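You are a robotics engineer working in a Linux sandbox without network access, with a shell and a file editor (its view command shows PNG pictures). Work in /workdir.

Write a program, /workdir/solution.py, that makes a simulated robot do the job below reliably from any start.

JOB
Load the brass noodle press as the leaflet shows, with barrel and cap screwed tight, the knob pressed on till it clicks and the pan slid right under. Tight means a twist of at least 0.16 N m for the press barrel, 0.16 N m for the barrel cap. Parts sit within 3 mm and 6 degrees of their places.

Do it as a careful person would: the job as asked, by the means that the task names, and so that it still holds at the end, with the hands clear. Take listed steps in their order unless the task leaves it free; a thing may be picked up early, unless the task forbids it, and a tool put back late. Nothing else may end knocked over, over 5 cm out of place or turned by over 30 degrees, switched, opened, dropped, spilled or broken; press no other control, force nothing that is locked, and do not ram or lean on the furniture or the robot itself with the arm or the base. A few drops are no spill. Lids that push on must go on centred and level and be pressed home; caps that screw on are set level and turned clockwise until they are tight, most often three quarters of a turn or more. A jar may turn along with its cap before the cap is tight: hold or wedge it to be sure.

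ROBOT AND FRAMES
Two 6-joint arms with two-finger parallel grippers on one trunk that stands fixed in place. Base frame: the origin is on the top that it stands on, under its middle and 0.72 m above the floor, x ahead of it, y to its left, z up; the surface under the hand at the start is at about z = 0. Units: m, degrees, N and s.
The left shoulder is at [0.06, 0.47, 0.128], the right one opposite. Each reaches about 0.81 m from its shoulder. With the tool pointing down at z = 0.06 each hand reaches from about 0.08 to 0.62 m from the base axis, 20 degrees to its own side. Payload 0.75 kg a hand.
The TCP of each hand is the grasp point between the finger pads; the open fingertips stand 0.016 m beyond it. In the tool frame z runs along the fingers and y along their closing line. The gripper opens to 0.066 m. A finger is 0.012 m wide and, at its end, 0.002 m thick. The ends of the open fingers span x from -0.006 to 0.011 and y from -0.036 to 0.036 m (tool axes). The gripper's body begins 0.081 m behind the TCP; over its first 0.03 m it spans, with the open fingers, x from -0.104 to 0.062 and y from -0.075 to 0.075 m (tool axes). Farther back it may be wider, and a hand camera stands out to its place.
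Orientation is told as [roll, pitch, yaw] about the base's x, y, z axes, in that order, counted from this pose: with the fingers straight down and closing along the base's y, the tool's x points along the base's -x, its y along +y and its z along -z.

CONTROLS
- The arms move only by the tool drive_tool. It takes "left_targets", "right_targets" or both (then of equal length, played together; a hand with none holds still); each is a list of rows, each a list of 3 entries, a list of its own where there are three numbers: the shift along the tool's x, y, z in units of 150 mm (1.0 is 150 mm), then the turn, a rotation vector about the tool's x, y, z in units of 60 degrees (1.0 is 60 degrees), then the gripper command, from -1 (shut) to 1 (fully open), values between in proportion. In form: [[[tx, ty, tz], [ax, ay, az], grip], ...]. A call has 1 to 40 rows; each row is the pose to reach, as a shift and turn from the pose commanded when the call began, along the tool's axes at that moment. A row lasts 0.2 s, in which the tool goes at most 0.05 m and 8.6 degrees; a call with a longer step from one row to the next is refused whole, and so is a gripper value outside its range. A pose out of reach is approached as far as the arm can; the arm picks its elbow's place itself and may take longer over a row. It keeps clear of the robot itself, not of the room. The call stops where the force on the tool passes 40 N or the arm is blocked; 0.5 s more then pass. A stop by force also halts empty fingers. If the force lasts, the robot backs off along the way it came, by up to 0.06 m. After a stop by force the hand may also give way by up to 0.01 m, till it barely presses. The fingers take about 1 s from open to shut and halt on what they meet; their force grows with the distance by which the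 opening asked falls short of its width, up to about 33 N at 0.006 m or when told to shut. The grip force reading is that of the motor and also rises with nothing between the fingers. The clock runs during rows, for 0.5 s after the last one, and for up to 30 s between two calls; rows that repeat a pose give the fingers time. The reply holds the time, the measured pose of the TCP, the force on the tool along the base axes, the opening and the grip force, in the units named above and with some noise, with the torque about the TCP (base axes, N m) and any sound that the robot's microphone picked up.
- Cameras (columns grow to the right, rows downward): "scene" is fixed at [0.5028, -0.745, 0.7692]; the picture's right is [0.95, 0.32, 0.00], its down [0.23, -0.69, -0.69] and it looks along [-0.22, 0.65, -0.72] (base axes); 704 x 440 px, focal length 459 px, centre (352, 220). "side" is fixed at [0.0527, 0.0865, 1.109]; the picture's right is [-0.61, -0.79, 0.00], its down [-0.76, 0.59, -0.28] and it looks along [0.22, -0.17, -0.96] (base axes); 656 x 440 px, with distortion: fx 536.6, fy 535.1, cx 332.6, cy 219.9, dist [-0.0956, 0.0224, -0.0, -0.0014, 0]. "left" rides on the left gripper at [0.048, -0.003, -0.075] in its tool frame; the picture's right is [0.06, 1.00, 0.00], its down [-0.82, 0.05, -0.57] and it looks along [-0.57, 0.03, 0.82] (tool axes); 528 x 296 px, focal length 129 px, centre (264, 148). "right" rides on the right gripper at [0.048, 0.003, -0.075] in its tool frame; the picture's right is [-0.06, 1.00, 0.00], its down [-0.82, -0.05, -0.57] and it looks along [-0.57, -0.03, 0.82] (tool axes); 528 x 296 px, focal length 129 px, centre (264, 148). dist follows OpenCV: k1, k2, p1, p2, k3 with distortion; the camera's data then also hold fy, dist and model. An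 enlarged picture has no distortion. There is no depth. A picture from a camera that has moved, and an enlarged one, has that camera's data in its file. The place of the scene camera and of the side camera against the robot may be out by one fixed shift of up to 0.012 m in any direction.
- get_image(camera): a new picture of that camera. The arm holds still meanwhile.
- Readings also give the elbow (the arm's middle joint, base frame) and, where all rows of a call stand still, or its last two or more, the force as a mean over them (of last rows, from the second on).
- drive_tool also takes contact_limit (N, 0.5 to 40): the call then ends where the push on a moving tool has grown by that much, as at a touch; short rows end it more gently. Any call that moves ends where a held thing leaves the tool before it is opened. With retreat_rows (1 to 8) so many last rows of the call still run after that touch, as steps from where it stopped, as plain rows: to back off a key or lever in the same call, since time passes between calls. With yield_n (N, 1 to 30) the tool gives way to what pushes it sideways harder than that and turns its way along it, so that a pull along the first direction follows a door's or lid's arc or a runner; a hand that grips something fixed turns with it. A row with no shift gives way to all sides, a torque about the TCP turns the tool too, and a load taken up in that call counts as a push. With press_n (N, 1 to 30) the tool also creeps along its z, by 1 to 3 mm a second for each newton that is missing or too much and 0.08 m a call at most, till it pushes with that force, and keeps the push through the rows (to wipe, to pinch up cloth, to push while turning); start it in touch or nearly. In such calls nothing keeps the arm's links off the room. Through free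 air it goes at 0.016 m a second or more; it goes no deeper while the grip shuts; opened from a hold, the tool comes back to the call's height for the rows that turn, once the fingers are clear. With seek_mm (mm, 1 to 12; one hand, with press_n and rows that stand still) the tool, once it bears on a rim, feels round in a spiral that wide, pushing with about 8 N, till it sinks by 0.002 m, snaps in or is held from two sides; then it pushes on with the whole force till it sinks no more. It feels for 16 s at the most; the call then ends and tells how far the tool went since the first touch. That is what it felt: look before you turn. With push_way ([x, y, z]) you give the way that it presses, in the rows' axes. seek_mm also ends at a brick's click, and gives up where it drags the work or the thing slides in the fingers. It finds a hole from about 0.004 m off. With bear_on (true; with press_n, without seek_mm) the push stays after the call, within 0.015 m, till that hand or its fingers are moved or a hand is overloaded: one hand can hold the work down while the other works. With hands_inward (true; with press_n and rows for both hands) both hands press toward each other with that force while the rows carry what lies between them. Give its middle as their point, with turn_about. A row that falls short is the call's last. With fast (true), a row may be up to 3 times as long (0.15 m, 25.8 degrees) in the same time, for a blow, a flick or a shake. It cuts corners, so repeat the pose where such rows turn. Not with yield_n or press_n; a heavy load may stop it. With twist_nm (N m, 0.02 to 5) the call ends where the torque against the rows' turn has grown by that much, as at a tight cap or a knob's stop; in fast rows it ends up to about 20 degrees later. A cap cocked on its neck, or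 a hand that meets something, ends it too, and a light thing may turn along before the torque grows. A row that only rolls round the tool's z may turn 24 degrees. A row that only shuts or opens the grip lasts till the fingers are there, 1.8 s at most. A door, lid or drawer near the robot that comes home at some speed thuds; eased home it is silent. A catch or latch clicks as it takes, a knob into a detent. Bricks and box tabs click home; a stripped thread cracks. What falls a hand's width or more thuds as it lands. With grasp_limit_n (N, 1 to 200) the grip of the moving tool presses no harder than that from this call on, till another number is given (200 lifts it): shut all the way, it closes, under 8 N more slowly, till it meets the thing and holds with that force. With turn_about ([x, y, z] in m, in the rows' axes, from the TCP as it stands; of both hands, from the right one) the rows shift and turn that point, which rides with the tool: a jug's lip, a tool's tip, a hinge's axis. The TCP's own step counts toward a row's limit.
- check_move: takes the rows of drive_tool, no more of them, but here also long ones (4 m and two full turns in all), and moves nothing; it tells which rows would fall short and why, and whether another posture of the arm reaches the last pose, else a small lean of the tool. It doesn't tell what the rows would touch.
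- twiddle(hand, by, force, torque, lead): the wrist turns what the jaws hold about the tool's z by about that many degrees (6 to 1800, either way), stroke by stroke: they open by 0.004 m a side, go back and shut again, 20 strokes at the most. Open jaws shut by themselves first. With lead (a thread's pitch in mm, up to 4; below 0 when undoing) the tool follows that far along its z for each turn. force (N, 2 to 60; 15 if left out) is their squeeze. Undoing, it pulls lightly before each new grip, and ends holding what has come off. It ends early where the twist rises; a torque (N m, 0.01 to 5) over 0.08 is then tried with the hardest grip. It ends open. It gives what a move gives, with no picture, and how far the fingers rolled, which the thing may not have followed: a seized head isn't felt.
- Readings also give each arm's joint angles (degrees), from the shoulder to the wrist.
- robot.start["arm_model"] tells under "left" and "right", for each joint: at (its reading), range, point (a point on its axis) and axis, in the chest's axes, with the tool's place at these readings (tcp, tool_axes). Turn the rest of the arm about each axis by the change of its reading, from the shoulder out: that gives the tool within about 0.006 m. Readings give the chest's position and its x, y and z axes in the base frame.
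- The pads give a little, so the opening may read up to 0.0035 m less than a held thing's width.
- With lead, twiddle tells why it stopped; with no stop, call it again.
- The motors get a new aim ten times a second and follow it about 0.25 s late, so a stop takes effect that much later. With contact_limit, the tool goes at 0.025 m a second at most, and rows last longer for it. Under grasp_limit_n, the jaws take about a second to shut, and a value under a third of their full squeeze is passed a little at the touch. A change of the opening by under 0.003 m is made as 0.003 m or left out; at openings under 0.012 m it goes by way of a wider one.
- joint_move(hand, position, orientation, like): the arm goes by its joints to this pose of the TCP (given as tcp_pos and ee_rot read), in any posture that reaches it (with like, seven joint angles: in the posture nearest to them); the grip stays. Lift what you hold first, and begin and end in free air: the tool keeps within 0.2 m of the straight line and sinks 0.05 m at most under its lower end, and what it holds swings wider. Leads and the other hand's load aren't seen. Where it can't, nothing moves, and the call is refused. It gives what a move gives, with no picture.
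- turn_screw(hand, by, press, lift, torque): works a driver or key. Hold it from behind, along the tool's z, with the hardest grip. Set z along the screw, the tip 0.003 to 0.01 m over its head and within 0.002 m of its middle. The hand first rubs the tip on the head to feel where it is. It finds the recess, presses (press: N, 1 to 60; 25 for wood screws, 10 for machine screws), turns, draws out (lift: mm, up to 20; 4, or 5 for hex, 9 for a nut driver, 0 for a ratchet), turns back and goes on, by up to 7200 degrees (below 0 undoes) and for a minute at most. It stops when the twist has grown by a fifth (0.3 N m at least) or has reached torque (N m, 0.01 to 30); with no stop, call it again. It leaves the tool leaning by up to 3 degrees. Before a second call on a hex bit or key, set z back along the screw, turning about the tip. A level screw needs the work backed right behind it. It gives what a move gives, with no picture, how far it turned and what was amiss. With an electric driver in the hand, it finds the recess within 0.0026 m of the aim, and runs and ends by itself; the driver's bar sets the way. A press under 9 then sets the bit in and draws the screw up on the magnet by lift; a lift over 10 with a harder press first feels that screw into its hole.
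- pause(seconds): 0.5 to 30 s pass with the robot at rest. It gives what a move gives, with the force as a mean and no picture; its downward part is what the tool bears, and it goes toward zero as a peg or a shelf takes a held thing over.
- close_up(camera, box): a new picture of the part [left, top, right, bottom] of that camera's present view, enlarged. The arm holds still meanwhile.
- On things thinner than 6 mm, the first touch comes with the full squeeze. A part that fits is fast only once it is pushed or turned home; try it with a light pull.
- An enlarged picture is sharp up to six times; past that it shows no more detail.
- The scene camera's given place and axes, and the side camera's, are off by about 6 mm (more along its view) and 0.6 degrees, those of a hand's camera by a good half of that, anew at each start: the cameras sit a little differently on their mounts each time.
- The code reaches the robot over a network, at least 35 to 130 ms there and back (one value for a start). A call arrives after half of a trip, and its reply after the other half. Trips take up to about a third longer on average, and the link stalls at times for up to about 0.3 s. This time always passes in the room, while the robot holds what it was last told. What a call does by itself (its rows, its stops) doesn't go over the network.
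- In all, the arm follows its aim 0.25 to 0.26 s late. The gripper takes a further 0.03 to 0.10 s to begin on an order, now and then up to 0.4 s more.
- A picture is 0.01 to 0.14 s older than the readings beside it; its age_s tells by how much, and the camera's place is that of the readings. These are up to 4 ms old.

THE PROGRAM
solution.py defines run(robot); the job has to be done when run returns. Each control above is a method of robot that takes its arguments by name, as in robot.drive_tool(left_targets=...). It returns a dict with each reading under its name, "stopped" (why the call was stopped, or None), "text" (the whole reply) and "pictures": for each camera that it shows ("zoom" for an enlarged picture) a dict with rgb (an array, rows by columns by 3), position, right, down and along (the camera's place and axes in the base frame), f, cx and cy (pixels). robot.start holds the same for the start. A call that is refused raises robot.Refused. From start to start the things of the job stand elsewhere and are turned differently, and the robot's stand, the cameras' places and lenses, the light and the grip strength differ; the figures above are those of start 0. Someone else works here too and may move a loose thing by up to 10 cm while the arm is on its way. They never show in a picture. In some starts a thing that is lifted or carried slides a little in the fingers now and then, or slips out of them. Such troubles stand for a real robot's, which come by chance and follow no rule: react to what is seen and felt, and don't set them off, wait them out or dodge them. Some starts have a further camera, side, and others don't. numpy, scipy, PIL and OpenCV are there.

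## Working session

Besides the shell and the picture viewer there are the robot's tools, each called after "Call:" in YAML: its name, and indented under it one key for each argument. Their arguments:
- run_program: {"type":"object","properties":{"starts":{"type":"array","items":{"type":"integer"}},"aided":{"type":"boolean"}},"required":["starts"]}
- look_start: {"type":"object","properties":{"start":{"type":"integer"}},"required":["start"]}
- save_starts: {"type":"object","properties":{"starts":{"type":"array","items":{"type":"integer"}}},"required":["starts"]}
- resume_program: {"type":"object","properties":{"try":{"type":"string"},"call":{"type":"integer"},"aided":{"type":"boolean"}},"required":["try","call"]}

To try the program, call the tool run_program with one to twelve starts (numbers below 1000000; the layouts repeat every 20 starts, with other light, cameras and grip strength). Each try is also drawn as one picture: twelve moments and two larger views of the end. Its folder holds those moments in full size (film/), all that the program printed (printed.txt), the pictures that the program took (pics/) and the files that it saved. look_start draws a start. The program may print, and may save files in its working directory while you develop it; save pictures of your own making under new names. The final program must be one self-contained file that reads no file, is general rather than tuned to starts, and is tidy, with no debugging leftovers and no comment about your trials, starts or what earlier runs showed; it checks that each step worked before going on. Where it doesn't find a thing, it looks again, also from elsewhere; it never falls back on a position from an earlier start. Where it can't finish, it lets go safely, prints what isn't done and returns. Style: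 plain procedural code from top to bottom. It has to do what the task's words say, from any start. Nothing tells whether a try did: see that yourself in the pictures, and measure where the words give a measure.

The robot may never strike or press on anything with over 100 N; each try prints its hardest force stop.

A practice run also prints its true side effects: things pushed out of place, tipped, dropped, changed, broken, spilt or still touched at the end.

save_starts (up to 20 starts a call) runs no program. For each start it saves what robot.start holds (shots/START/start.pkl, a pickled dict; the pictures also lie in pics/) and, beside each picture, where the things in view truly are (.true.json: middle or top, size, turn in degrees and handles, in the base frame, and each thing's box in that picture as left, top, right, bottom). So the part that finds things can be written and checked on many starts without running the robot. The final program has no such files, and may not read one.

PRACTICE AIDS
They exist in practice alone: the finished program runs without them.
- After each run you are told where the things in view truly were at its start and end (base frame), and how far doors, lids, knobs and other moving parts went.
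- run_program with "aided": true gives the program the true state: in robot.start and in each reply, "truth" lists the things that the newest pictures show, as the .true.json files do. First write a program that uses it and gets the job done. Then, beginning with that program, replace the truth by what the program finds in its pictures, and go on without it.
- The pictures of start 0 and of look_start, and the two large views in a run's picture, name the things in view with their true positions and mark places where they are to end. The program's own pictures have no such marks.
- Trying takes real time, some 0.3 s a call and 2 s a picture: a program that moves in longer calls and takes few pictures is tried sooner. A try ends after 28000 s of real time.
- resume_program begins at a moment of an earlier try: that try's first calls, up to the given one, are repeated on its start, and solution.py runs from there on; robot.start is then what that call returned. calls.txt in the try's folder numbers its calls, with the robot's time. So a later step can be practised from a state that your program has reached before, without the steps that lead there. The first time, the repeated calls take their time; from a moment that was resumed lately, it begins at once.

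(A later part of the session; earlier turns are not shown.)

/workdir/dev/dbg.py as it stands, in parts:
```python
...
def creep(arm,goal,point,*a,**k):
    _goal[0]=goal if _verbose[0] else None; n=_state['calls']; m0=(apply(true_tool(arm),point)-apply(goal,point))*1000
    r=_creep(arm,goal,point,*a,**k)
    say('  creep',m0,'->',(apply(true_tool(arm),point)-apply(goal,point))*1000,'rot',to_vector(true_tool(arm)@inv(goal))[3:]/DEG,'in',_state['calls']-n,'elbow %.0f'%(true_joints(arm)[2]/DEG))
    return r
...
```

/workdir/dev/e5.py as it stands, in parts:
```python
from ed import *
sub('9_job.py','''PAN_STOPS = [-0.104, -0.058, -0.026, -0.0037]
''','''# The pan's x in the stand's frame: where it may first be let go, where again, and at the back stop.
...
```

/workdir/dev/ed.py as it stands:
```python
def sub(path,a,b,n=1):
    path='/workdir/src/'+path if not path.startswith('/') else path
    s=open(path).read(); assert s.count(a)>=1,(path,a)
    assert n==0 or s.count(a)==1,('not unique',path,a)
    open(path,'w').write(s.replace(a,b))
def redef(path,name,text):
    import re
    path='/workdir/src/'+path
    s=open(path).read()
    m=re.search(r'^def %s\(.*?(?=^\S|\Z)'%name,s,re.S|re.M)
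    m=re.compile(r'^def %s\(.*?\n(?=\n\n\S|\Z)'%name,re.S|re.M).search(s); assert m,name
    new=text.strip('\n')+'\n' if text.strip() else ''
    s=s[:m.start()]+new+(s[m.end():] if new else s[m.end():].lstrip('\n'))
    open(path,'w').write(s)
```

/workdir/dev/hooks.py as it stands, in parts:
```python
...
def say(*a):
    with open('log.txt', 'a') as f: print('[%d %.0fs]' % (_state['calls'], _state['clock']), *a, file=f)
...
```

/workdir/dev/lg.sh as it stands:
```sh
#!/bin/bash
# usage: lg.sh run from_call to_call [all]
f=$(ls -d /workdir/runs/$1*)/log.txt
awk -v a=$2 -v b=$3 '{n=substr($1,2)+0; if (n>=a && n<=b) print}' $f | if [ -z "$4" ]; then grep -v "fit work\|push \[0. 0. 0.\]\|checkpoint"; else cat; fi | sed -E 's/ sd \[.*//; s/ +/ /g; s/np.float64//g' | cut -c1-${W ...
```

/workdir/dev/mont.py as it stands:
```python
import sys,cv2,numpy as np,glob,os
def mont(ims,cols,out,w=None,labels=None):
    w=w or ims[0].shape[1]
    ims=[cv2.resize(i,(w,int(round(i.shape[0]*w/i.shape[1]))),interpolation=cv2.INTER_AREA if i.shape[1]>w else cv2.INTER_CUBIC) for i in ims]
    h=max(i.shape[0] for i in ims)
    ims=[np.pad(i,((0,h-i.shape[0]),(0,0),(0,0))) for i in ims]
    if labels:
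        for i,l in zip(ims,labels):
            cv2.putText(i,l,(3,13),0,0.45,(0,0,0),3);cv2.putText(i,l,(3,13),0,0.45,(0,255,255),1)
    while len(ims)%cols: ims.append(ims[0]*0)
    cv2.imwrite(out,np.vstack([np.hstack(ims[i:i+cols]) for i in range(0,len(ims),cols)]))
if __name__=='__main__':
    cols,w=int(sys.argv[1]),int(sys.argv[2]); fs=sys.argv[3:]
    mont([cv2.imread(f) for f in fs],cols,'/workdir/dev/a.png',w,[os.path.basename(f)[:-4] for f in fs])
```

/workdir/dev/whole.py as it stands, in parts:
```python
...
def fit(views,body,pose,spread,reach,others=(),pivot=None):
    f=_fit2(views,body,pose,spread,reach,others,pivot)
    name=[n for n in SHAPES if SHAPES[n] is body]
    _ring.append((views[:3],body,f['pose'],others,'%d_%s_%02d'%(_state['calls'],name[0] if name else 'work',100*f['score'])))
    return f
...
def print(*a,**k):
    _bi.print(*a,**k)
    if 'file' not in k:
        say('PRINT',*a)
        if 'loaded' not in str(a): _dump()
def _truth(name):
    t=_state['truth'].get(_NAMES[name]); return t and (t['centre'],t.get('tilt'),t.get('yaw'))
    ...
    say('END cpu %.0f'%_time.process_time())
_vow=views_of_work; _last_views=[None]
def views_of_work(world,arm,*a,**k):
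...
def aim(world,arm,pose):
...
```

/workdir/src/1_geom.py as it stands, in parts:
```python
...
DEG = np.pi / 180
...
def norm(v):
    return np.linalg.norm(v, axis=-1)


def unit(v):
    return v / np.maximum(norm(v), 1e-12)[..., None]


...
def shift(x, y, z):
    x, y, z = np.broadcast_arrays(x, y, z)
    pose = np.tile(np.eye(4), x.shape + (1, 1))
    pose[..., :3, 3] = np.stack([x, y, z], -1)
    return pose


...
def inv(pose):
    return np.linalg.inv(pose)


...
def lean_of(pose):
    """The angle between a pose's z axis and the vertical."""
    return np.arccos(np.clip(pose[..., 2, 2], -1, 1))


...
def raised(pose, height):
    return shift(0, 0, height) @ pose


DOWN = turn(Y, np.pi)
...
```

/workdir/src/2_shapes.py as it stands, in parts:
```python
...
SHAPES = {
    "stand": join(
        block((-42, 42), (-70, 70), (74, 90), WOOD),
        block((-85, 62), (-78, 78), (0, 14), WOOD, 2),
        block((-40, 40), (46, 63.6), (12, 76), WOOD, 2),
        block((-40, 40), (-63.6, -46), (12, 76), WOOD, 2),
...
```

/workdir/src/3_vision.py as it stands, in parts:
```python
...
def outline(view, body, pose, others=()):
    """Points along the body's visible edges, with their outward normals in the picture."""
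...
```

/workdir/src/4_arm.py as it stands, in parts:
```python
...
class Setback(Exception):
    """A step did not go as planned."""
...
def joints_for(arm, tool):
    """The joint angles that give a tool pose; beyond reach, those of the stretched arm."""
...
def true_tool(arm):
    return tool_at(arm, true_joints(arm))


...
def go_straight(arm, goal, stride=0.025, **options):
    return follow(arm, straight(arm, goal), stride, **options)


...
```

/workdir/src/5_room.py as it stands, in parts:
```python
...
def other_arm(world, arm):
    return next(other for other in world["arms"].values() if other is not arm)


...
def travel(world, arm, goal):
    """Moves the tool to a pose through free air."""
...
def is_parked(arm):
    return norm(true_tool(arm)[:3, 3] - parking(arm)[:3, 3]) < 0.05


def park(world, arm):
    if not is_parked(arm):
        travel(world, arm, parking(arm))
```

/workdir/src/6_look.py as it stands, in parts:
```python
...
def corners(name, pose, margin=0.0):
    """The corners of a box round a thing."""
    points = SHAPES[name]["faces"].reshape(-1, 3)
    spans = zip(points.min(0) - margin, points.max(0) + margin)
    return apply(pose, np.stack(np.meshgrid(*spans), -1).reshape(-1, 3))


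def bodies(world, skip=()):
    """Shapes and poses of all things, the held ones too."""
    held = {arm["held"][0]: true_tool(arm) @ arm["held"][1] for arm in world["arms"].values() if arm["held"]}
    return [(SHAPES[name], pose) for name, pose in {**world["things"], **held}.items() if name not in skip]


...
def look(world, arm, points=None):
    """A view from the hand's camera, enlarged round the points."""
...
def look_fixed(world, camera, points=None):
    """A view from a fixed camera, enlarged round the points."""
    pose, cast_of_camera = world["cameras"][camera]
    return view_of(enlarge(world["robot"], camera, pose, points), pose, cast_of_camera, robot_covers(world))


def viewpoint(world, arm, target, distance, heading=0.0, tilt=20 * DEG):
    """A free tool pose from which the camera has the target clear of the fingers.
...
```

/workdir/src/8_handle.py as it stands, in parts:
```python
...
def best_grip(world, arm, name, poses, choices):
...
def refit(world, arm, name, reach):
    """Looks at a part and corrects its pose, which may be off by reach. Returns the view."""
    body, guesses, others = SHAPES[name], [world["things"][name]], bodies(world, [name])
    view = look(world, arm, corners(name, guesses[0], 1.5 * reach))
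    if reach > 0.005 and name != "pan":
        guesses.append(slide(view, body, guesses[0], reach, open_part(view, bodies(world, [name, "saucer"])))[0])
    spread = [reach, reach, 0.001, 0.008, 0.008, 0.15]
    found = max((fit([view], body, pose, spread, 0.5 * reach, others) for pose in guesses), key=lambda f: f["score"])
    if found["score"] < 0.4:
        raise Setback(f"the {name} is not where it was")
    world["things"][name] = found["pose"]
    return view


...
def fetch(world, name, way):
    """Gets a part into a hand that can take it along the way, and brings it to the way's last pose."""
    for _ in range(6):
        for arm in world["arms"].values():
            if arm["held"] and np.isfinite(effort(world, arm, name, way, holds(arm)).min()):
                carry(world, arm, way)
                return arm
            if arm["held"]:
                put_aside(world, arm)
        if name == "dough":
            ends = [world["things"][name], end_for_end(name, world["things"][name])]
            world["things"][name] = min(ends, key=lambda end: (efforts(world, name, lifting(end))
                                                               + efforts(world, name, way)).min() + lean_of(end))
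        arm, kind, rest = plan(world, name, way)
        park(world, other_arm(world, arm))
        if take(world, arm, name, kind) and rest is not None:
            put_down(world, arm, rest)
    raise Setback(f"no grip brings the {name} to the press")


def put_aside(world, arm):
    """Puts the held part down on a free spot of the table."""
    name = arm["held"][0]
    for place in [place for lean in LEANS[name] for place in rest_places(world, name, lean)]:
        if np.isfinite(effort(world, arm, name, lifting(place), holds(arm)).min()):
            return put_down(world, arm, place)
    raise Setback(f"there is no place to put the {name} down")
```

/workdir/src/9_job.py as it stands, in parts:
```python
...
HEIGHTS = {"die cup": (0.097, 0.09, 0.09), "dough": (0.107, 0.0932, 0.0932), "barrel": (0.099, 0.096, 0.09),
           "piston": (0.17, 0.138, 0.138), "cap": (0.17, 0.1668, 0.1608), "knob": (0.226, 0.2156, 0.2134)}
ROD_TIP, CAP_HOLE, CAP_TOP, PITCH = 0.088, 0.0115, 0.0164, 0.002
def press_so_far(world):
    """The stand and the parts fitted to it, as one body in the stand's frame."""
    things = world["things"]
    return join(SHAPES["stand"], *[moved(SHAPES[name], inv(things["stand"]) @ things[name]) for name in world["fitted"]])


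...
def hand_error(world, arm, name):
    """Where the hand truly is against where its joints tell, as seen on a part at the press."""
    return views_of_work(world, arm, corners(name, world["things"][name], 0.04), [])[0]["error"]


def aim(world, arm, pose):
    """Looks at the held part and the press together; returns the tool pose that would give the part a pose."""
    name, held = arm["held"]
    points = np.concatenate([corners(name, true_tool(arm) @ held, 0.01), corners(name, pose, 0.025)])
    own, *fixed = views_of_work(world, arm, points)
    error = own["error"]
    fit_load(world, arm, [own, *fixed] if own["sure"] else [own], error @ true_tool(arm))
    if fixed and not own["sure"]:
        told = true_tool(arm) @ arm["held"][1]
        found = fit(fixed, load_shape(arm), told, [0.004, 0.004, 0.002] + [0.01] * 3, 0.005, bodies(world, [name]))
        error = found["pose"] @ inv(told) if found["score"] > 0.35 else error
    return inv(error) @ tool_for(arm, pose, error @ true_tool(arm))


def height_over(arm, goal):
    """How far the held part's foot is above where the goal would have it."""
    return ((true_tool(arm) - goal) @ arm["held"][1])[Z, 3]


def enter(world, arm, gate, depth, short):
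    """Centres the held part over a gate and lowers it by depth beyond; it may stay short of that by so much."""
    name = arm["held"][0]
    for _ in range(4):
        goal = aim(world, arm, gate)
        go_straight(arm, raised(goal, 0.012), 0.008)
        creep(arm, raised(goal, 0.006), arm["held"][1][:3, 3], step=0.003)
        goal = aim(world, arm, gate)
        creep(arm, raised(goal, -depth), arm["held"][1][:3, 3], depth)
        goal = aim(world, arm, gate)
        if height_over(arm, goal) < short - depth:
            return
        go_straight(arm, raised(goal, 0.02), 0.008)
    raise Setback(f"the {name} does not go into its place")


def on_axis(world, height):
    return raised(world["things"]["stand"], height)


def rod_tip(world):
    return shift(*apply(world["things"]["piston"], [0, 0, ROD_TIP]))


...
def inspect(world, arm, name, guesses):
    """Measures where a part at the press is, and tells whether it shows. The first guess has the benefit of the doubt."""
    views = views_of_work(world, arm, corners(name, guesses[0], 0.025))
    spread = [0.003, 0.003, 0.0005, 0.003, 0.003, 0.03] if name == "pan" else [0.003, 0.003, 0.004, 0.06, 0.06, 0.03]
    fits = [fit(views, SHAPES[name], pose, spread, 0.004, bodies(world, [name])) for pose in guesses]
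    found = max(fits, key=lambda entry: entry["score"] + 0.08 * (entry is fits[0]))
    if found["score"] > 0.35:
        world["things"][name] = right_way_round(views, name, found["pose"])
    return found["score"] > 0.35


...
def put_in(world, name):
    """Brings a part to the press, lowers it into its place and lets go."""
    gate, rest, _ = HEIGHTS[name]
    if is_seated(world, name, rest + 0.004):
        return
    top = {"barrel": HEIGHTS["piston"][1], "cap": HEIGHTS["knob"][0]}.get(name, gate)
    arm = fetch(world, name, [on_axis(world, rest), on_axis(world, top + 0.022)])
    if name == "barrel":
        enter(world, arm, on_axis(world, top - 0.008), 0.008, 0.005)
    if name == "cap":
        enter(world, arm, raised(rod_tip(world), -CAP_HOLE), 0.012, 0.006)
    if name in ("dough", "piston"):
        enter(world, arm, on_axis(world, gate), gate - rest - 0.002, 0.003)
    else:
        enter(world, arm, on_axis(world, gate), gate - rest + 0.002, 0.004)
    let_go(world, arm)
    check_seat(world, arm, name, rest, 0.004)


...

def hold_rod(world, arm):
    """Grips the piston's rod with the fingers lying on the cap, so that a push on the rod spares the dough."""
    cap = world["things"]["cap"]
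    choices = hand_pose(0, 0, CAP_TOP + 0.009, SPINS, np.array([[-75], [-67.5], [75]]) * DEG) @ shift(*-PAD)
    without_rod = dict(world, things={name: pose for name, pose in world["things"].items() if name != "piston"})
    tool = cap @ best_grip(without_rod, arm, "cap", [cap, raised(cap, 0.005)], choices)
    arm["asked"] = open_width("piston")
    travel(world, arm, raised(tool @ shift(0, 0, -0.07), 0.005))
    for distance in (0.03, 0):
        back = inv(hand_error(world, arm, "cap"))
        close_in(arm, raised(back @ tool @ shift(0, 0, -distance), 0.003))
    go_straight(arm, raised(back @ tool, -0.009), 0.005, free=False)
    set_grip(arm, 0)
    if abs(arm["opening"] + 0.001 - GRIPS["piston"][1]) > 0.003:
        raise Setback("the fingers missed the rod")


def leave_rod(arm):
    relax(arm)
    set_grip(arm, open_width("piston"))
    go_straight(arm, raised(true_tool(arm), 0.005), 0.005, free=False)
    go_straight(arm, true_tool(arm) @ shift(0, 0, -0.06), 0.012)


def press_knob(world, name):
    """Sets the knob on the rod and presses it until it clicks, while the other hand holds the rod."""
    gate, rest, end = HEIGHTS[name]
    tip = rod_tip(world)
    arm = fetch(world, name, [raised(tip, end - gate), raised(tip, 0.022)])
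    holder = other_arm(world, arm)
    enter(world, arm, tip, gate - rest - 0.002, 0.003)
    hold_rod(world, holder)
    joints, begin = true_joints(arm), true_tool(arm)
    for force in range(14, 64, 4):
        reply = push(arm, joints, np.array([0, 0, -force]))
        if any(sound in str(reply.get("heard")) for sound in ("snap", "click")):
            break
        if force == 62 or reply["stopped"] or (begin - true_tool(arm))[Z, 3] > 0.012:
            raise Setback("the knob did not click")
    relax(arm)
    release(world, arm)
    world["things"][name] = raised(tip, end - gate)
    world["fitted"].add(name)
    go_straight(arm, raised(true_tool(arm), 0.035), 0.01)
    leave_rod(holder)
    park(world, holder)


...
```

View /workdir/dev/a.png

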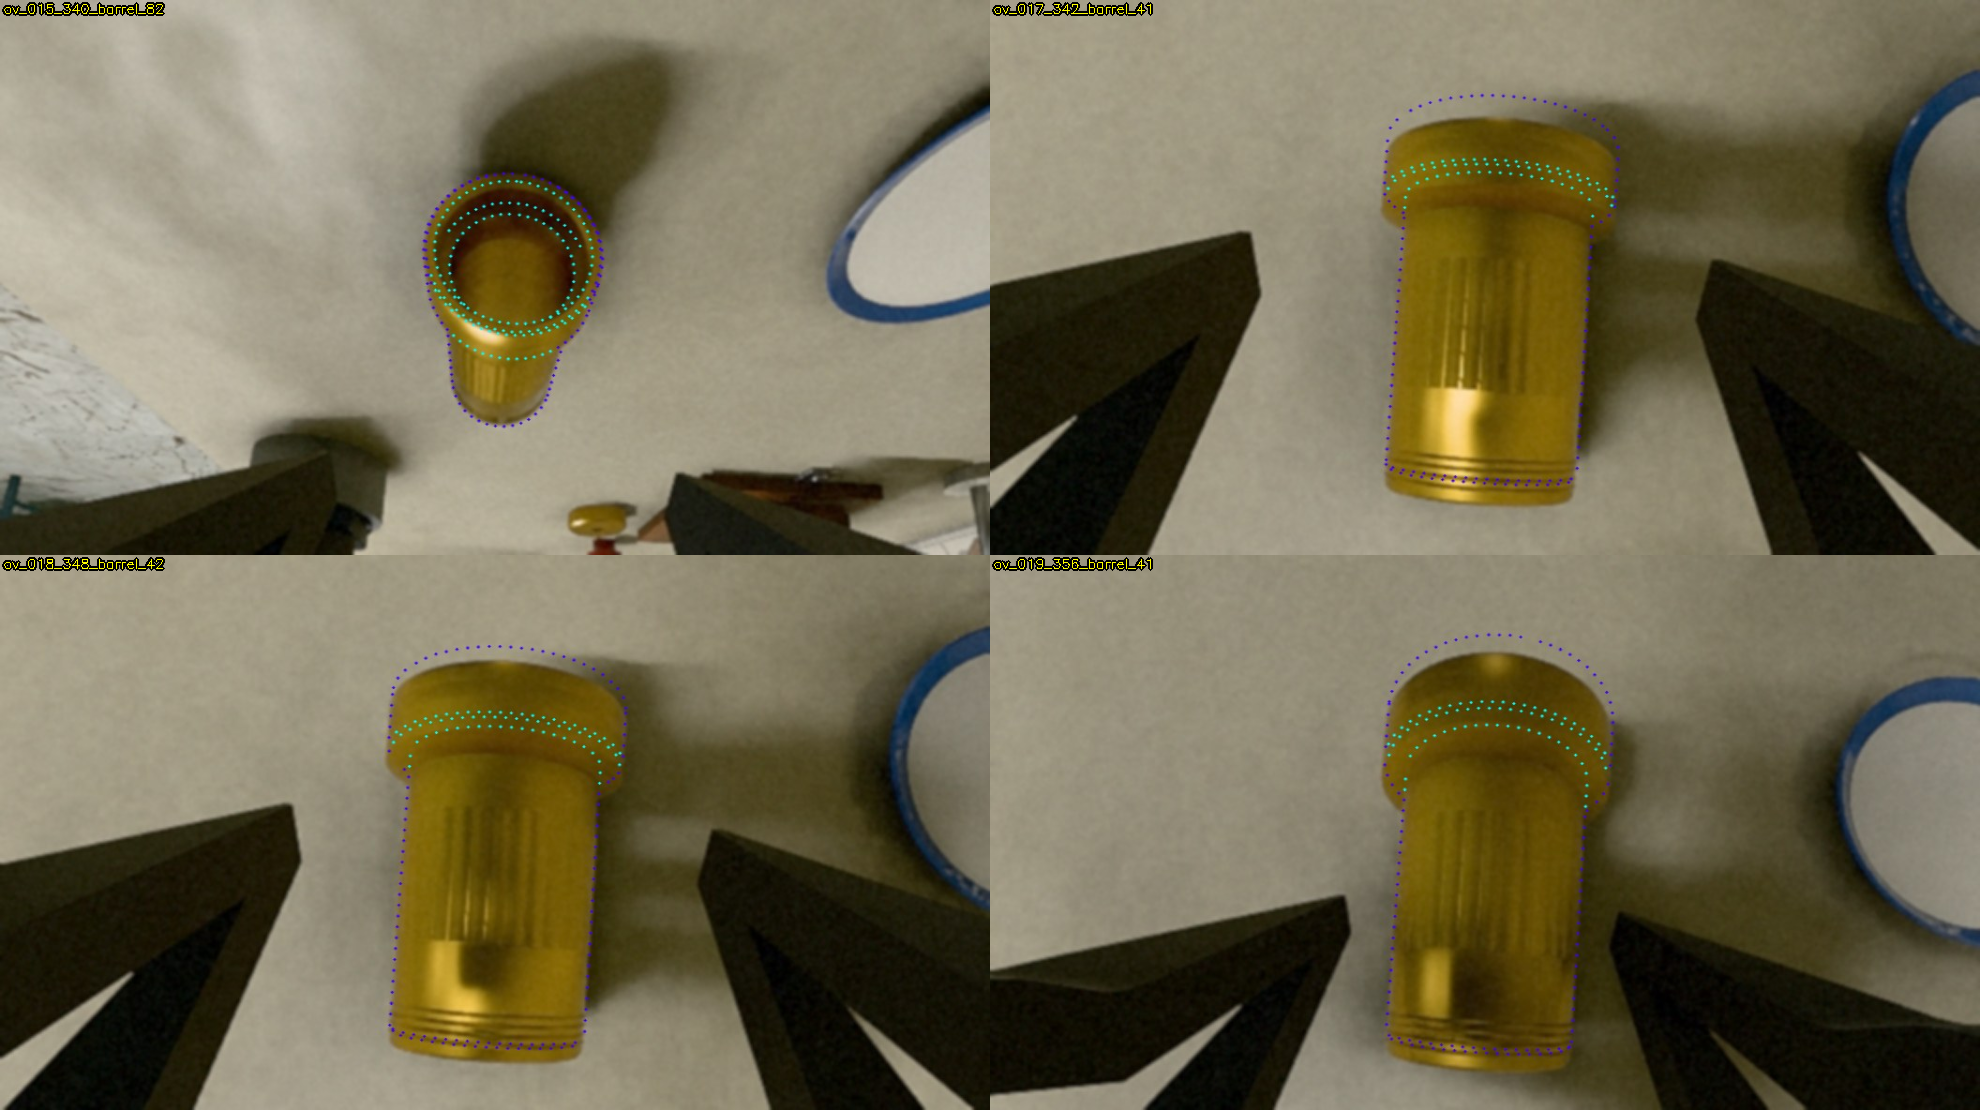

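```bash
cd /workdir/dev && cp -r ../src /workdir/dev/src_050 && cat > e1.py <<'EOF'
from ed import *
redef('9_job.py','views_of_work','''
def views_of_work(world, arm, points, alone=False):
    """Views of points at the press, each camera set right by the press's outline. The hand's own comes first."""
    stand, press, other = world["things"]["stand"], press_so_far(world), other_arm(world, arm)
    others, views = bodies(world, ["stand", *world["fitted"]]), [look(world, arm, points)]
    if not alone:
        views += [] if is_parked(other) else [look(world, other, points)]
        views += [look_fixed(world, camera, points) for camera in world["cameras"]]
    for view in views:
        found = fit([view], press, stand, [0.002] * 3 + [0.006] * 3, 0.003, others, shift(*np.mean(points, 0)))
        view["sure"] = found["score"] > 0.35 and found["count"] > 25
        view["error"] = stand @ inv(found["pose"]) if view["sure"] else np.eye(4)
        view["pose"] = view["error"] @ view["pose"]
        view["covers"] = [(body, view["error"] @ pose) for body, pose in view["covers"]]
    return views[:1] + [view for view in views[1:] if view["sure"]]
''')
sub('9_job.py','corners(name, world["things"][name], 0.04), [])[0]','corners(name, world["things"][name], 0.04), alone=True)[0]')
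sub('9_job.py','own, *fixed = views_of_work','own, *rest = views_of_work')
sub('9_job.py','[own, *fixed] if own','[own, *rest] if own')
sub('9_job.py','if fixed and not own["sure"]','if rest and not own["sure"]')
sub('9_job.py','found = fit(fixed, load_shape','found = fit(rest, load_shape')
redef('9_job.py','height_over','''
def lowered(world, arm, height):
    """The world as it will be once the arm has brought the held part's foot down to a height."""
    tool = raised(true_tool(arm), height - (true_tool(arm) @ arm["held"][1])[Z, 3])
    return dict(world, arms={**world["arms"], arm["hand"]: dict(arm, read=joints_for(arm, tool) - arm["offsets"])})


def watch(world, arm):
    """Gives the other hand's camera a side view of the place for the held part, where it can have one."""
    watcher, (gate, rest, _) = other_arm(world, arm), HEIGHTS[arm["held"][0]]
    try:
        place = viewpoint(lowered(world, arm, rest), watcher, on_axis(world, gate)[:3, 3], 0.26, tilt=49 * DEG)
        travel(world, watcher, place)
    except Setback:
        park(world, watcher)
''')
sub('9_job.py','''        if height_over(arm, goal) < short - depth:
            return
''','''        reached = inv(goal @ arm["held"][1]) @ true_tool(arm) @ arm["held"][1]
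        if reached[Z, 3] < short - depth and lean_of(reached) < 8 * DEG:
            return
''')
sub('9_job.py','''on_axis(world, top + 0.022)])
''','''on_axis(world, top + 0.022)])
    watch(world, arm)
''')
sub('9_job.py','''gate - rest + 0.002, 0.004)
''','''gate - rest + 0.002, 0.006 if name == "die cup" else 0.004)
''')
sub('9_job.py','''def hold_rod(world, arm):
    """Grips the piston's rod with the fingers lying on the cap, so that a push on the rod spares the dough."""
    cap = world["things"]["cap"]
''','''def hold_rod(world, arm):
    """Grips the piston's rod with the fingers lying on the cap, so that a push on the rod spares the dough."""
    cap, later = world["things"]["cap"], lowered(world, other_arm(world, arm), HEIGHTS["knob"][2])
''')
sub('9_job.py','''    without_rod = dict(world, things={name: pose for name, pose in world["things"].items() if name != "piston"})
    tool = cap @ best_grip(without_rod, arm,''','''    later["things"] = {name: pose for name, pose in world["things"].items() if name != "piston"}
    tool = cap @ best_grip(later, arm,''')
sub('9_job.py','''def leave_rod(arm):''','''def sight_rod(world, arm):
    """Measures how the rod leans in the cap's hole."""
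    upright, hole = on_axis(world, HEIGHTS["piston"][2]), raised(world["things"]["cap"], CAP_TOP)
    views = views_of_work(world, arm, corners("piston", upright, 0.02))
    spread = [0.0005, 0.0005, 0.001, 0.02, 0.02, 0.01]
    found = fit(views, SHAPES["piston"], upright, spread, 0.003, bodies(world, ["piston"]), hole)
    world["things"]["piston"] = found["pose"] if found["score"] > 0.35 else upright


def leave_rod(arm):''')
sub('9_job.py','''    tip = rod_tip(world)
    arm = fetch(world, name, [raised(tip, end - gate), raised(tip, 0.022)])
    holder = other_arm(world, arm)
    enter(world, arm, tip, gate - rest - 0.002, 0.003)
    hold_rod(world, holder)
''','''    arm = fetch(world, name, [on_axis(world, end), on_axis(world, gate + 0.022)])
    holder = other_arm(world, arm)
    hold_rod(world, holder)
    sight_rod(world, holder)
    enter(world, arm, rod_tip(world), gate - rest, 0.004)
''')
sub('9_job.py','raised(tip, end - gate)','raised(rod_tip(world), end - gate)')
sub('8_handle.py','''                put_aside(world, arm)
        if name == "dough":''','''                put_aside(world, arm)
        park_both(world)
        if name == "dough":''')
sub('8_handle.py','''        park(world, other_arm(world, arm))
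        if take''','''        if take''')
s=open('/workdir/src/5_room.py').read()
s+='''

def park_both(world):
    """Parks the hands, the one farther from the stand first."""
    stand = world["things"]["stand"][:2, 3]
    for arm in sorted(world["arms"].values(), key=lambda arm: -norm(true_tool(arm)[:2, 3] - stand)):
        park(world, arm)
'''
open('/workdir/src/5_room.py','w').write(s)
sub('9_job.py','''        for arm in world["arms"].values():
            park(world, arm)
        print("The press''','''        park_both(world)
        print("The press''')
sub('8_handle.py','''    spread = [reach, reach, 0.001, 0.008, 0.008, 0.15]
    found = max((fit([view], body, pose, spread, 0.5 * reach, others) for pose in guesses), key=lambda f: f["score"])
''','''    spread = [reach, reach, 0.001, 0.008, 0.008, 0.15]
    found = max((fit([view], body, pose, spread, 0.5 * reach, others) for pose in guesses), key=lambda f: f["score"])
    if found["score"] < 0.65:
        wider = fit([view], body, found["pose"], [0.01, 0.01, *spread[2:]], 0.008, others)
        found = wider if wider["score"] > found["score"] + 0.1 else found
''')
EOF
python3 e1.py && cd .. && cat > dev/r.py <<'EOF'
_RESUME='/workdir/runs/050_start63/ck_cap.pkl'
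STEPS=STEPS[:6]
_TAG=2
_sr=sight_rod
def sight_rod(world,arm):
    _sr(world,arm); say('ROD tip',(inv(world['things']['stand'])@rod_tip(world))[:3,3]*1000,'lean %.1f'%(lean_of(world['things']['piston'])/DEG),'truth',_truth('piston'))
EOF
./build.sh dev/dbg.py dev/whole.py dev/r.py
```

```text
(no output)
```

Call:
resume_program:
  try: "050_start63"
  call: 659
  aided: true

```text
start 63: the program ran to its end; ended at 744 s after 78 calls; force stops 0; side effects: none; picture: runs/052_start63/film.png
truly, at the start (base frame, m): die cup middle [0.442, 0.081, 0.009], turned -133.0 degrees; pandan dough middle [0.412, 0.388, 0.023], turned 63.0 degrees; piston middle [0.196, -0.21, 0.044], turned -25.0 degrees; catch pan middle [0.347, -0.259, 0.02], turned -134.0 degrees; press barrel middle [0.333, 0.259, 0.026], turned 15.0 degrees; barrel cap middle [0.321, -0.034, 0.009], turned -140.0 degrees; push knob middle [0.125, -0.097, 0.016], turned 167.0 degrees; leaflet middle [0.634, 0.059, 0.133], turned -90.0 degrees; flat dough saucer middle [0.24, 0.4, 0.003], turned -90.0 degrees
truly, at the end (base frame, m): piston middle [0.33, 0.099, 0.182], turned 1.0 degrees; catch pan middle [0.347, -0.259, 0.02], turned -134.0 degrees; press barrel middle [0.33, 0.1, 0.13], turned 149.0 degrees; barrel cap middle [0.33, 0.1, 0.169], turned 102.0 degrees; push knob middle [0.33, 0.099, 0.23], turned -161.0 degrees; flat dough saucer middle [0.24, 0.4, 0.003], turned -90.0 degrees
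The press is loaded.
```

```bash
cd /workdir; W=200 dev/lg.sh 052_start63 659 800 all; ls runs/052_start63 | grep ov_ | tr '\n' ' '
```

```text
[659 651s] ===== knob cpu 0
[660 655s] PLAN knob left 21 14.999999999999998 None 1.0s
[662 661s] fit knob 0.93 n130 moved [ 0.71 -2.9 0.37] [-0.12 0.02 -0.55]
[662 661s] fit knob 0.93 n130 moved [0.28 0.12 0.37] [-0.12 0.01 -0.62]
[664 662s] fit knob 0.94 n238 moved [-0.54 0.37 1.5 ] [-0.56 0.02 1.55]
[668 666s] creep [ 1.76 2.26 14.48] -> [-0.03 -0.11 -0.56] rot [-0.17 0.4 -1.58] in 4 elbow 67
[669 666s] fit knob 0.94 n253 moved [-0.02 -0.07 0.16] [-0.44 0.11 0.73]
[674 670s] creep [-0.05 -0.21 20.35] -> [-0.09 0.07 0.16] rot [ 0.46 0.3 -2.22] in 5 elbow 69
[675 670s] fit knob 0.91 n247 moved [-0.14 -0.17 0.3 ] [-0.2 0.15 0.39]
[679 673s] creep [-0. 0.17 7.86] -> [ 0.06 0.72 -1.74] rot [ 0.86 0.17 -2.57] in 4 elbow 70
[680 675s] GRASP knob left opening 40.5 est [-205.48 -198.78 17.92] truth ([0.125, -0.096, 0.016], 0, 167.0) tilt 15
[682 677s] fit work 0.85 n223 moved [ 0.06 -0.43 0.58] [ 0.29 -0.19 -0.21]
[685 689s] fit work 0.68 n110 moved [-0.99 -0.42 0.25] [-0.1 -0.01 -0.06]
[689 693s] fit work 0.66 n100 moved [-0.96 -0.55 -0.23] [-0.05 -0.14 -0.04]
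[698 699s] fit work 0.41 n22 moved [-0.95 -0.21 -0.71] [-0.06 -0.02 0.01]
[698 699s] fit work 0.79 n130 moved [0.19 0.73 0.69] [-0.1 0.12 0.04]
[698 699s] fit work 0.88 n36 moved [ 0.48 0.05 -0.08] [-0.02 0.13 0.04]
[698 699s] fit work 0.80 n31 moved [ 0. -0.13 0. ] [0.07 0.01 0.16]
[698 699s] fit piston 0.76 n82 moved [-0.24 0.15 0.94] [ 0.32 -0.18 0. ]
[698 699s] ROD tip [ -0.51 -0.34 226.93] lean 0.4 truth ([0.33, 0.099, 0.182], 0, -2.0)
[702 699s] fit work 0.81 n108 moved [0.04 0.78 0.06] [-0.03 0.05 -0.04]
[702 699s] fit work 0.60 n21 moved [-1.1 -0.66 0.08] [-0.08 -0.08 0.05]
[702 699s] fit work 0.79 n19 moved [0.6 0.2 0.16] [ 0.01 0.17 -0.02]
[702 699s] fit work 0.82 n31 moved [-0.02 -0.17 0. ] [0.06 0.01 0.16]
[702 699s] fit work 0.87 n124 moved [ 0.19 1.23 -3.72] [0.23 0.26 0.01]
[702 699s] AIM knob views 2 est [ 3.83 -0.03 254.59] 1.0 true [ 3. 1. 255.] 2 rod [ -1. 0. 182.]
[705 706s] creep [0.51 1.25 6.37] -> [-0.22 -0.2 0.56] rot [-0.13 0.2 0.2 ] in 2 elbow 70
[709 706s] fit work 0.80 n101 moved [0.49 0.64 0.06] [-0.06 0.07 -0.04]
[709 706s] fit work 0.59 n22 moved [-1.02 -0.55 0.09] [-0.07 -0.02 0.04]
[709 706s] fit work 0.75 n39 moved [0.69 0. 0.2 ] [ 0.03 0.2 -0.01]
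[709 706s] fit work 0.71 n27 moved [-0.02 -0.19 0. ] [0.07 0.01 0.17]
[709 706s] fit work 0.89 n120 moved [-0.18 -0.79 2.61] [-0.23 -0.22 0.03]
[709 706s] AIM knob views 3 est [ -1.28 -1.19 251.6 ] 0.3 true [ -2. 0. 252.] 0 rod [ -1. -1. 182.]
[720 716s] creep [-0.75 -0.93 19.57] -> [-0.72 -0.63 -1.85] rot [-0.51 -0.43 -0.18] in 11 elbow 76
[724 716s] fit work 0.76 n86 moved [0.34 0.58 0.28] [-0.02 0.12 0.02]
[724 716s] fit work 0.49 n13 moved [-0.81 -0.09 -0.67] [-0.05 -0.07 0.04]
[724 716s] fit work 0.70 n45 moved [0.63 0.03 0.23] [ 0.03 0.19 -0.02]
[724 716s] fit work 0.71 n26 moved [-0.03 -0.17 0. ] [0.06 0.01 0.16]
[724 716s] fit work 0.88 n101 moved [-0.41 0.18 0.56] [ 0.45 0.26 -0.05]
[724 716s] AIM knob views 3 est [ -1.63 -0.56 230.52] 0.2 true [ -2. 0. 231.] 0 rod [ -1. 0. 182.]
[725 720s] push [ 0 0 -14] read [3.9, -4.7, 13.9] None z 244.4
[726 721s] push [ 0 0 -18] read [5.2, -6.1, 17.2] None z 244.2
[727 722s] push [ 0 0 -22] read [5.8, -8.4, 22.2] None z 244.1
[728 723s] <drive_tool> heard: snap keys=['heard']
[728 723s] push [ 0 0 -26] read [8.1, -9.9, 26.1] snap z 243.1
[729 724s] push [0. 0. 0.] read [0.7, -1.2, -3.0] None z 243.2
[732 729s] push [0. 0. 0.] read [1.2, 3.3, -1.0] None z 184.8
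[736 740s] DONE knob truth ([0.33, 0.099, 0.23], 0, -161.0)
[736 740s] checkpoint knob
[737 744s] PRINT The press is loaded.
[737 744s] END cpu 12
ov_001_knob.jpg ov_002_knob.jpg ov_003_knob.jpg ov_004_knob.jpg ov_005_knob.jpg ov_006_work.jpg ov_007_work.jpg ov_008_work.jpg ov_009_work.jpg ov_010_work.jpg ov_011_work.jpg ov_012_work.jpg ov_013_piston.jpg ov_014_piston.jpg ov_015_piston.jpg ov_016_piston.jpg ov_017_work.jpg ov_018_work.jpg ov_019_work.jpg ov_020_work.jpg ov_021_work.jpg ov_022_work.jpg ov_023_work.jpg ov_024_work.jpg ov_025_work.jpg ov_026_work.jpg ov_027_work.jpg ov_028_work.jpg ov_029_work.jpg ov_030_work.jpg ov_031_work.jpg ov_032_work.jpg ov_033_work.jpg ov_034_work.jpg ov_035_work.jpg ov_036_work.jpg 
```

```bash
cd /workdir && python3 dev/mont.py 3 660 runs/052_start63/ov_00[789]* runs/052_start63/ov_01[0348]* runs/052_start63/ov_024* runs/052_start63/ov_031*; ls -la --time-style=full-iso runs/052_start63/pics | head -8;  ls -la --time-style=full-iso runs/052_start63/ | awk '{print $7,$9}' | sort | tr '\n' ' '
```

```text
total 6612
drwxr-xr-x 2 agent agent   4096 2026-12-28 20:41:09.394160929 +0000 .
drwxr-xr-x 4 agent agent   4096 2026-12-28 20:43:05.632480597 +0000 ..
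-rw-r--r-- 1 agent agent    200 1970-01-01 00:00:00.000000000 +0000 709_zoom.json
-rw-r--r-- 1 agent agent 204041 1970-01-01 00:00:00.000000000 +0000 709_zoom.png
-rw-r--r-- 1 agent agent    200 1970-01-01 00:00:00.000000000 +0000 711_zoom.json
-rw-r--r-- 1 agent agent 204130 1970-01-01 00:00:00.000000000 +0000 711_zoom.png
-rw-r--r-- 1 agent agent    198 1970-01-01 00:00:00.000000000 +0000 716_zoom.json
  00:00:00.000000000 calls.txt 00:00:00.000000000 film.png 20:37:47.548467181 .. 20:37:47.552457800 solution.py 20:38:05.200467925 ov_001_knob.jpg 20:38:05.270544983 ov_002_knob.jpg 20:38:07.595059166 ov_003_knob.jpg 20:38:12.465621800 ov_004_knob.jpg 20:38:18.648468493 ov_005_knob.jpg 20:38:28.760468919 ov_006_work.jpg 20:38:52.877435334 ov_007_work.jpg 20:39:01.024470280 ov_008_work.jpg 20:39:24.521615468 ov_009_work.jpg 20:39:24.744471280 ov_010_work.jpg 20:39:25.240471301 ov_011_work.jpg 20:39:25.892471329 ov_012_work.jpg 20:39:26.096471337 ov_013_piston.jpg 20:39:26.112471338 ov_014_piston.jpg 20:39:26.132471339 ov_015_piston.jpg 20:39:26.149401742 ov_016_piston.jpg 20:39:41.038298012 ov_017_work.jpg 20:39:41.154742485 ov_018_work.jpg 20:39:41.493032347 ov_019_work.jpg 20:39:42.074758033 ov_020_work.jpg 20:39:42.204472017 ov_021_work.jpg 20:39:42.222525739 ov_022_work.jpg 20:40:09.083041561 ov_023_work.jpg 20:40:09.200473155 ov_024_work.jpg 20:40:09.521201144 ov_025_work.jpg 20:40:10.192473197 ov_026_work.jpg 20:40:10.384473205 ov_027_work.jpg 20:40:10.402754215 ov_028_work.jpg 20:40:10.424473207 ov_029_work.jpg 20:41:09.394160929 pics 20:41:09.604475703 ov_030_work.jpg 20:41:09.758137629 ov_031_work.jpg 20:41:10.148475726 ov_032_work.jpg 20:41:10.929474487 ov_033_work.jpg 20:41:11.137421845 ov_034_work.jpg 20:41:11.157818880 ov_035_work.jpg 20:41:11.182634498 ov_036_work.jpg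 20:42:26.122182789 ck_knob.pkl 20:42:31.977555817 printed.txt 20:42:31.980531219 log.txt 20:43:05.616480596 film 20:43:05.632480597 . 
```

View /workdir/dev/a.png

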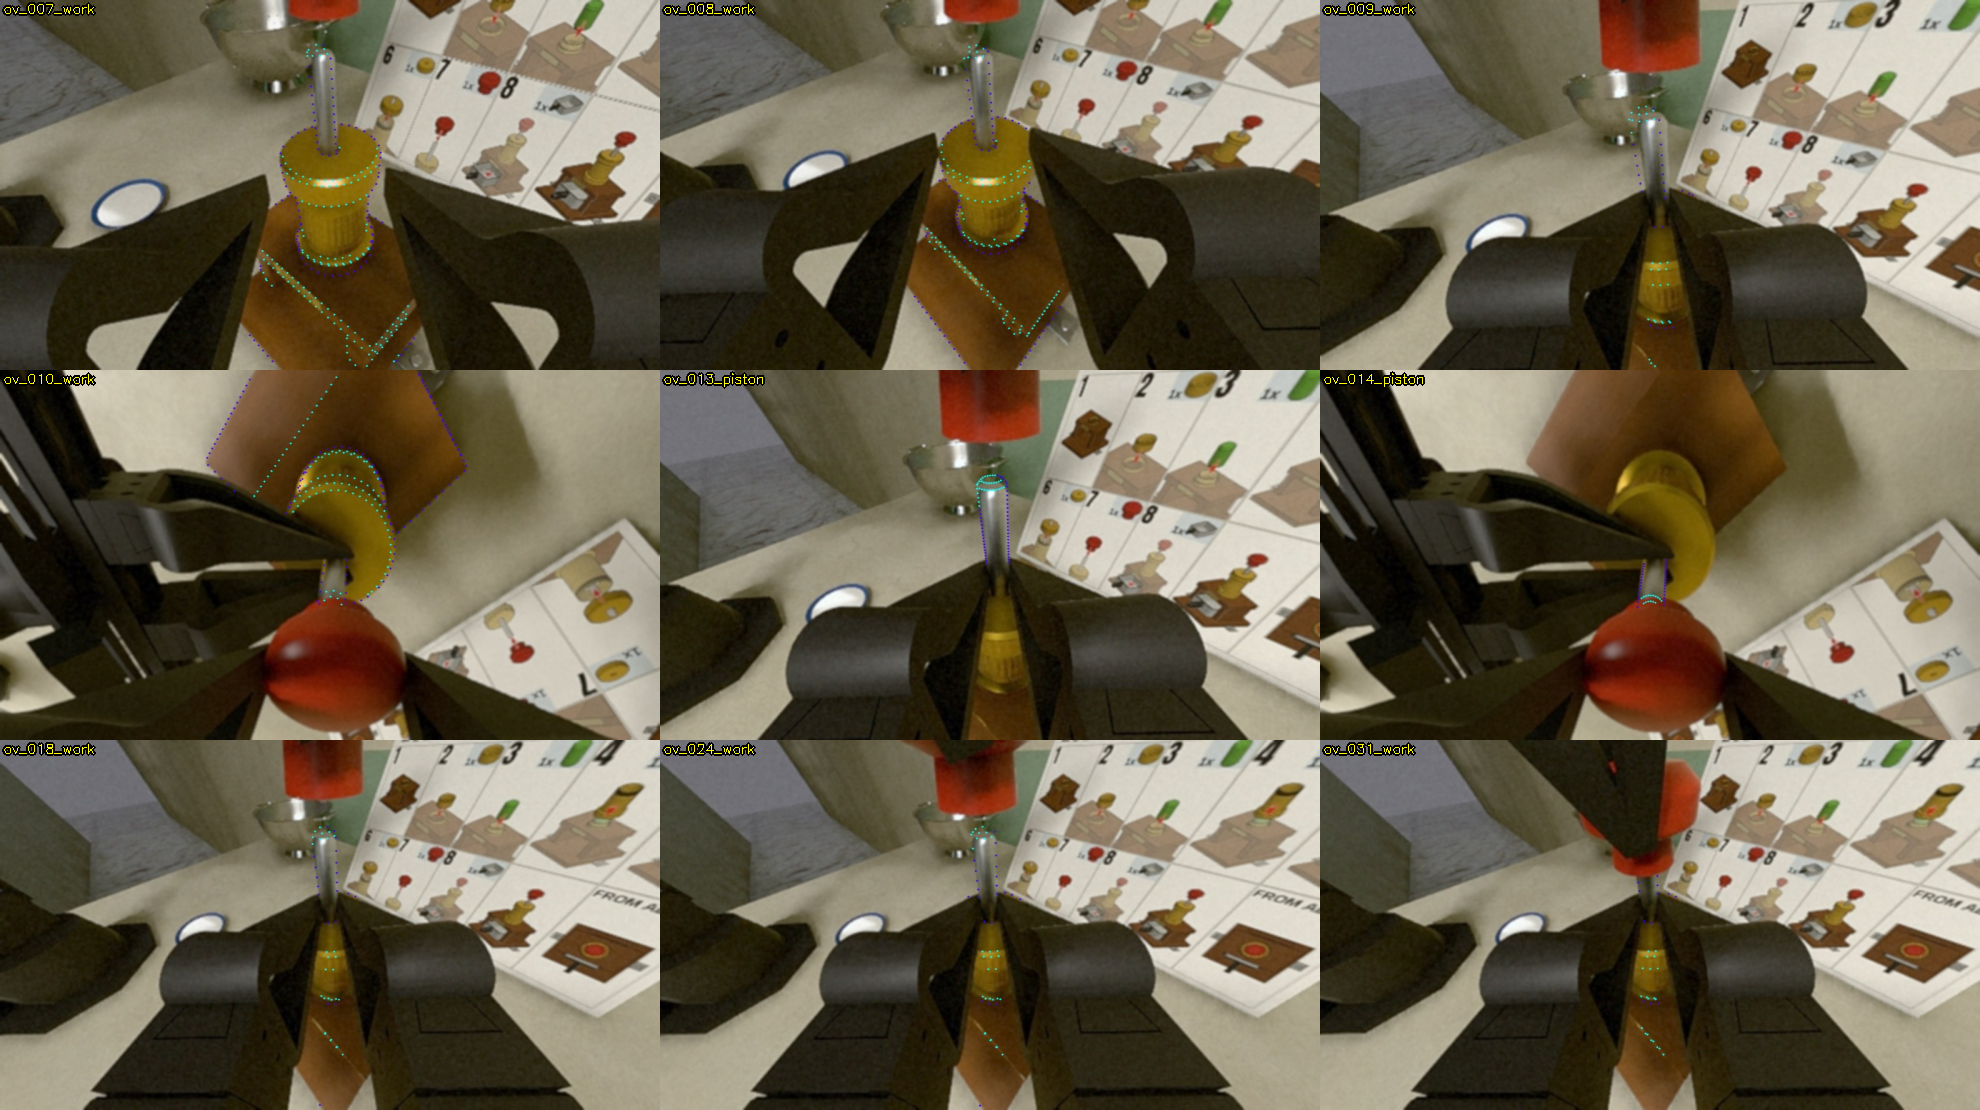

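```bash
cd /workdir/dev && cat > e2.py <<'EOF'
from ed import *
sub('9_job.py','found["score"] > 0.35 and found["count"] > 25','found["score"] > 0.35 and found["count"] > 15')
redef('9_job.py','enter','''
def enter(world, arm, gate, depth, short):
    """Centres the held part over a gate and lowers it by depth beyond; it may stay short of that by so much.

    The last tries aim a little off, in the direction that the hand's camera judges worst.
    """
    name, ahead = arm["held"][0], unit(np.cross(true_tool(arm)[:3, Y], [0, 0, 1]))
    for nudge in (0, 0, 0.0012, -0.0012):
        place = shift(*nudge * ahead) @ gate
        goal = aim(world, arm, place)
        go_straight(arm, raised(goal, 0.012), 0.008)
        creep(arm, raised(goal, 0.006), arm["held"][1][:3, 3], step=0.003)
        goal = aim(world, arm, place)
        creep(arm, raised(goal, -depth), arm["held"][1][:3, 3], depth)
        goal = aim(world, arm, place)
        reached = inv(goal @ arm["held"][1]) @ true_tool(arm) @ arm["held"][1]
        if reached[Z, 3] < short - depth and lean_of(reached) < 8 * DEG:
            return
        go_straight(arm, raised(goal, 0.02), 0.008)
    raise Setback(f"the {name} does not go into its place")
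''')
sub('9_job.py','''    upright, hole = on_axis(world, HEIGHTS["piston"][2]), raised(world["things"]["cap"], CAP_TOP)
''','''    upright, hole = world["things"]["piston"], raised(world["things"]["cap"], CAP_TOP)
''')
sub('9_job.py','''    world["things"]["piston"] = found["pose"] if found["score"] > 0.35 else upright
''','''    if found["score"] > 0.35:
        world["things"]["piston"] = found["pose"]
''')
sub('9_job.py','''    gate, rest, end = HEIGHTS[name]
    arm = fetch(world, name, [on_axis(world, end)''','''    gate, rest, end = HEIGHTS[name]
    world["things"]["piston"] = on_axis(world, HEIGHTS["piston"][2])
    arm = fetch(world, name, [on_axis(world, end)''')
EOF
python3 e2.py; cd ..; cat >> dev/whole.py <<'EOF'
_sr=sight_rod
def sight_rod(world,arm):
    _sr(world,arm); say('ROD tip',(inv(world['things']['stand'])@rod_tip(world))[:3,3]*1000,'lean %.1f'%(lean_of(world['things']['piston'])/DEG),'truth',_truth('piston'))
_watch=watch
def watch(world,arm):
    _watch(world,arm); o=other_arm(world,arm); say('WATCH',o['hand'],'parked' if is_parked(o) else 'tilt %.0f'%(lean_of(true_tool(o)@DOWN)/DEG),(inv(world['things']['stand'])@true_tool(o))[:3,3]*1000)
EOF
./build.sh dev/dbg.py dev/whole.py; cat dev/t12.py dev/t7.py | head -70; (cd dev; nohup sh -c 'nice python3 t12.py "barrel,cap,die cup,knob,saucer,dough" > t12.out 2>&1; nice python3 t7.py > t7.out 2>&1' >/dev/null 2>&1 &)
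```

```text
from data2 import *
_m=merit_of; LOG=[]
def merit_of(v,m,name,found,vote):
    r=_m(v,m,name,found,vote); LOG.append((r,found['pose'],found['count'])); return r
import data; data.merit_of=merit_of
def job(item):
    tag,get=DATA[item]
    V,w,T=get(); out=tag
    for name in sys.argv[1].split(','):
        w['things']={'stand':w['things']['stand']}
        order=["leaflet", "colander", "barrel", "cap", "die cup", "knob", "saucer", "dough", "pan", "piston"]
        for n in order[:order.index(name)]:
            if n in T: w['things'][n]=T[n]
        LOG.clear(); t0=time.time(); search(w,V,name,LEANS[name][:1])
        good=[m for m,P,n in LOG if alike(name,P,T[name])]; bad=[m for m,P,n in LOG if not alike(name,P,T[name])]
        out+=' | %s %.2f vs %.2f %.0fs'%(name,max(good+[0]),max(bad+[0]),time.time()-t0)
    print(out,flush=True)
DATA=list(all_data())
import multiprocessing as mp
cv2.setNumThreads(1)
with mp.Pool(2) as p: p.map(job,range(len(DATA)),1)
from data2 import *
_m=merit_of; LOG=[]
def merit_of(v,m,name,found,vote):
    r=_m(v,m,name,found,vote); LOG.append((r,found['pose'],found['count'])); return r
import data; data.merit_of=merit_of
def job(item):
    tag,get=DATA[item]
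    V,w,T=get()
    for n in ('leaflet','colander','barrel','cap','die cup','knob','saucer','dough','pan'):
        if n in T: w['things'][n]=fit(V,SHAPES[n],T[n],ON_TABLE,0.008,[])['pose']
    w['things'].pop('piston',None)
    out=tag
    for which in ('all','noside'):
        U=[v for v in V if which=='all' or v['tag']!='side']
        LOG.clear(); t0=time.time(); search(w,U,'piston',(0,))
        good=[m for m,P,n in LOG if alike('piston',P,T['piston'])]; bad=[m for m,P,n in LOG if not alike('piston',P,T['piston'])]
        out+=' | %s %.2f vs %.2f %.0fs'%(which,max(good+[0]),max(bad+[0]),time.time()-t0)
    print(out,flush=True)
DATA=list(all_data())
import multiprocessing as mp
cv2.setNumThreads(1)
with mp.Pool(2) as p: p.map(job,range(len(DATA)),1)
```

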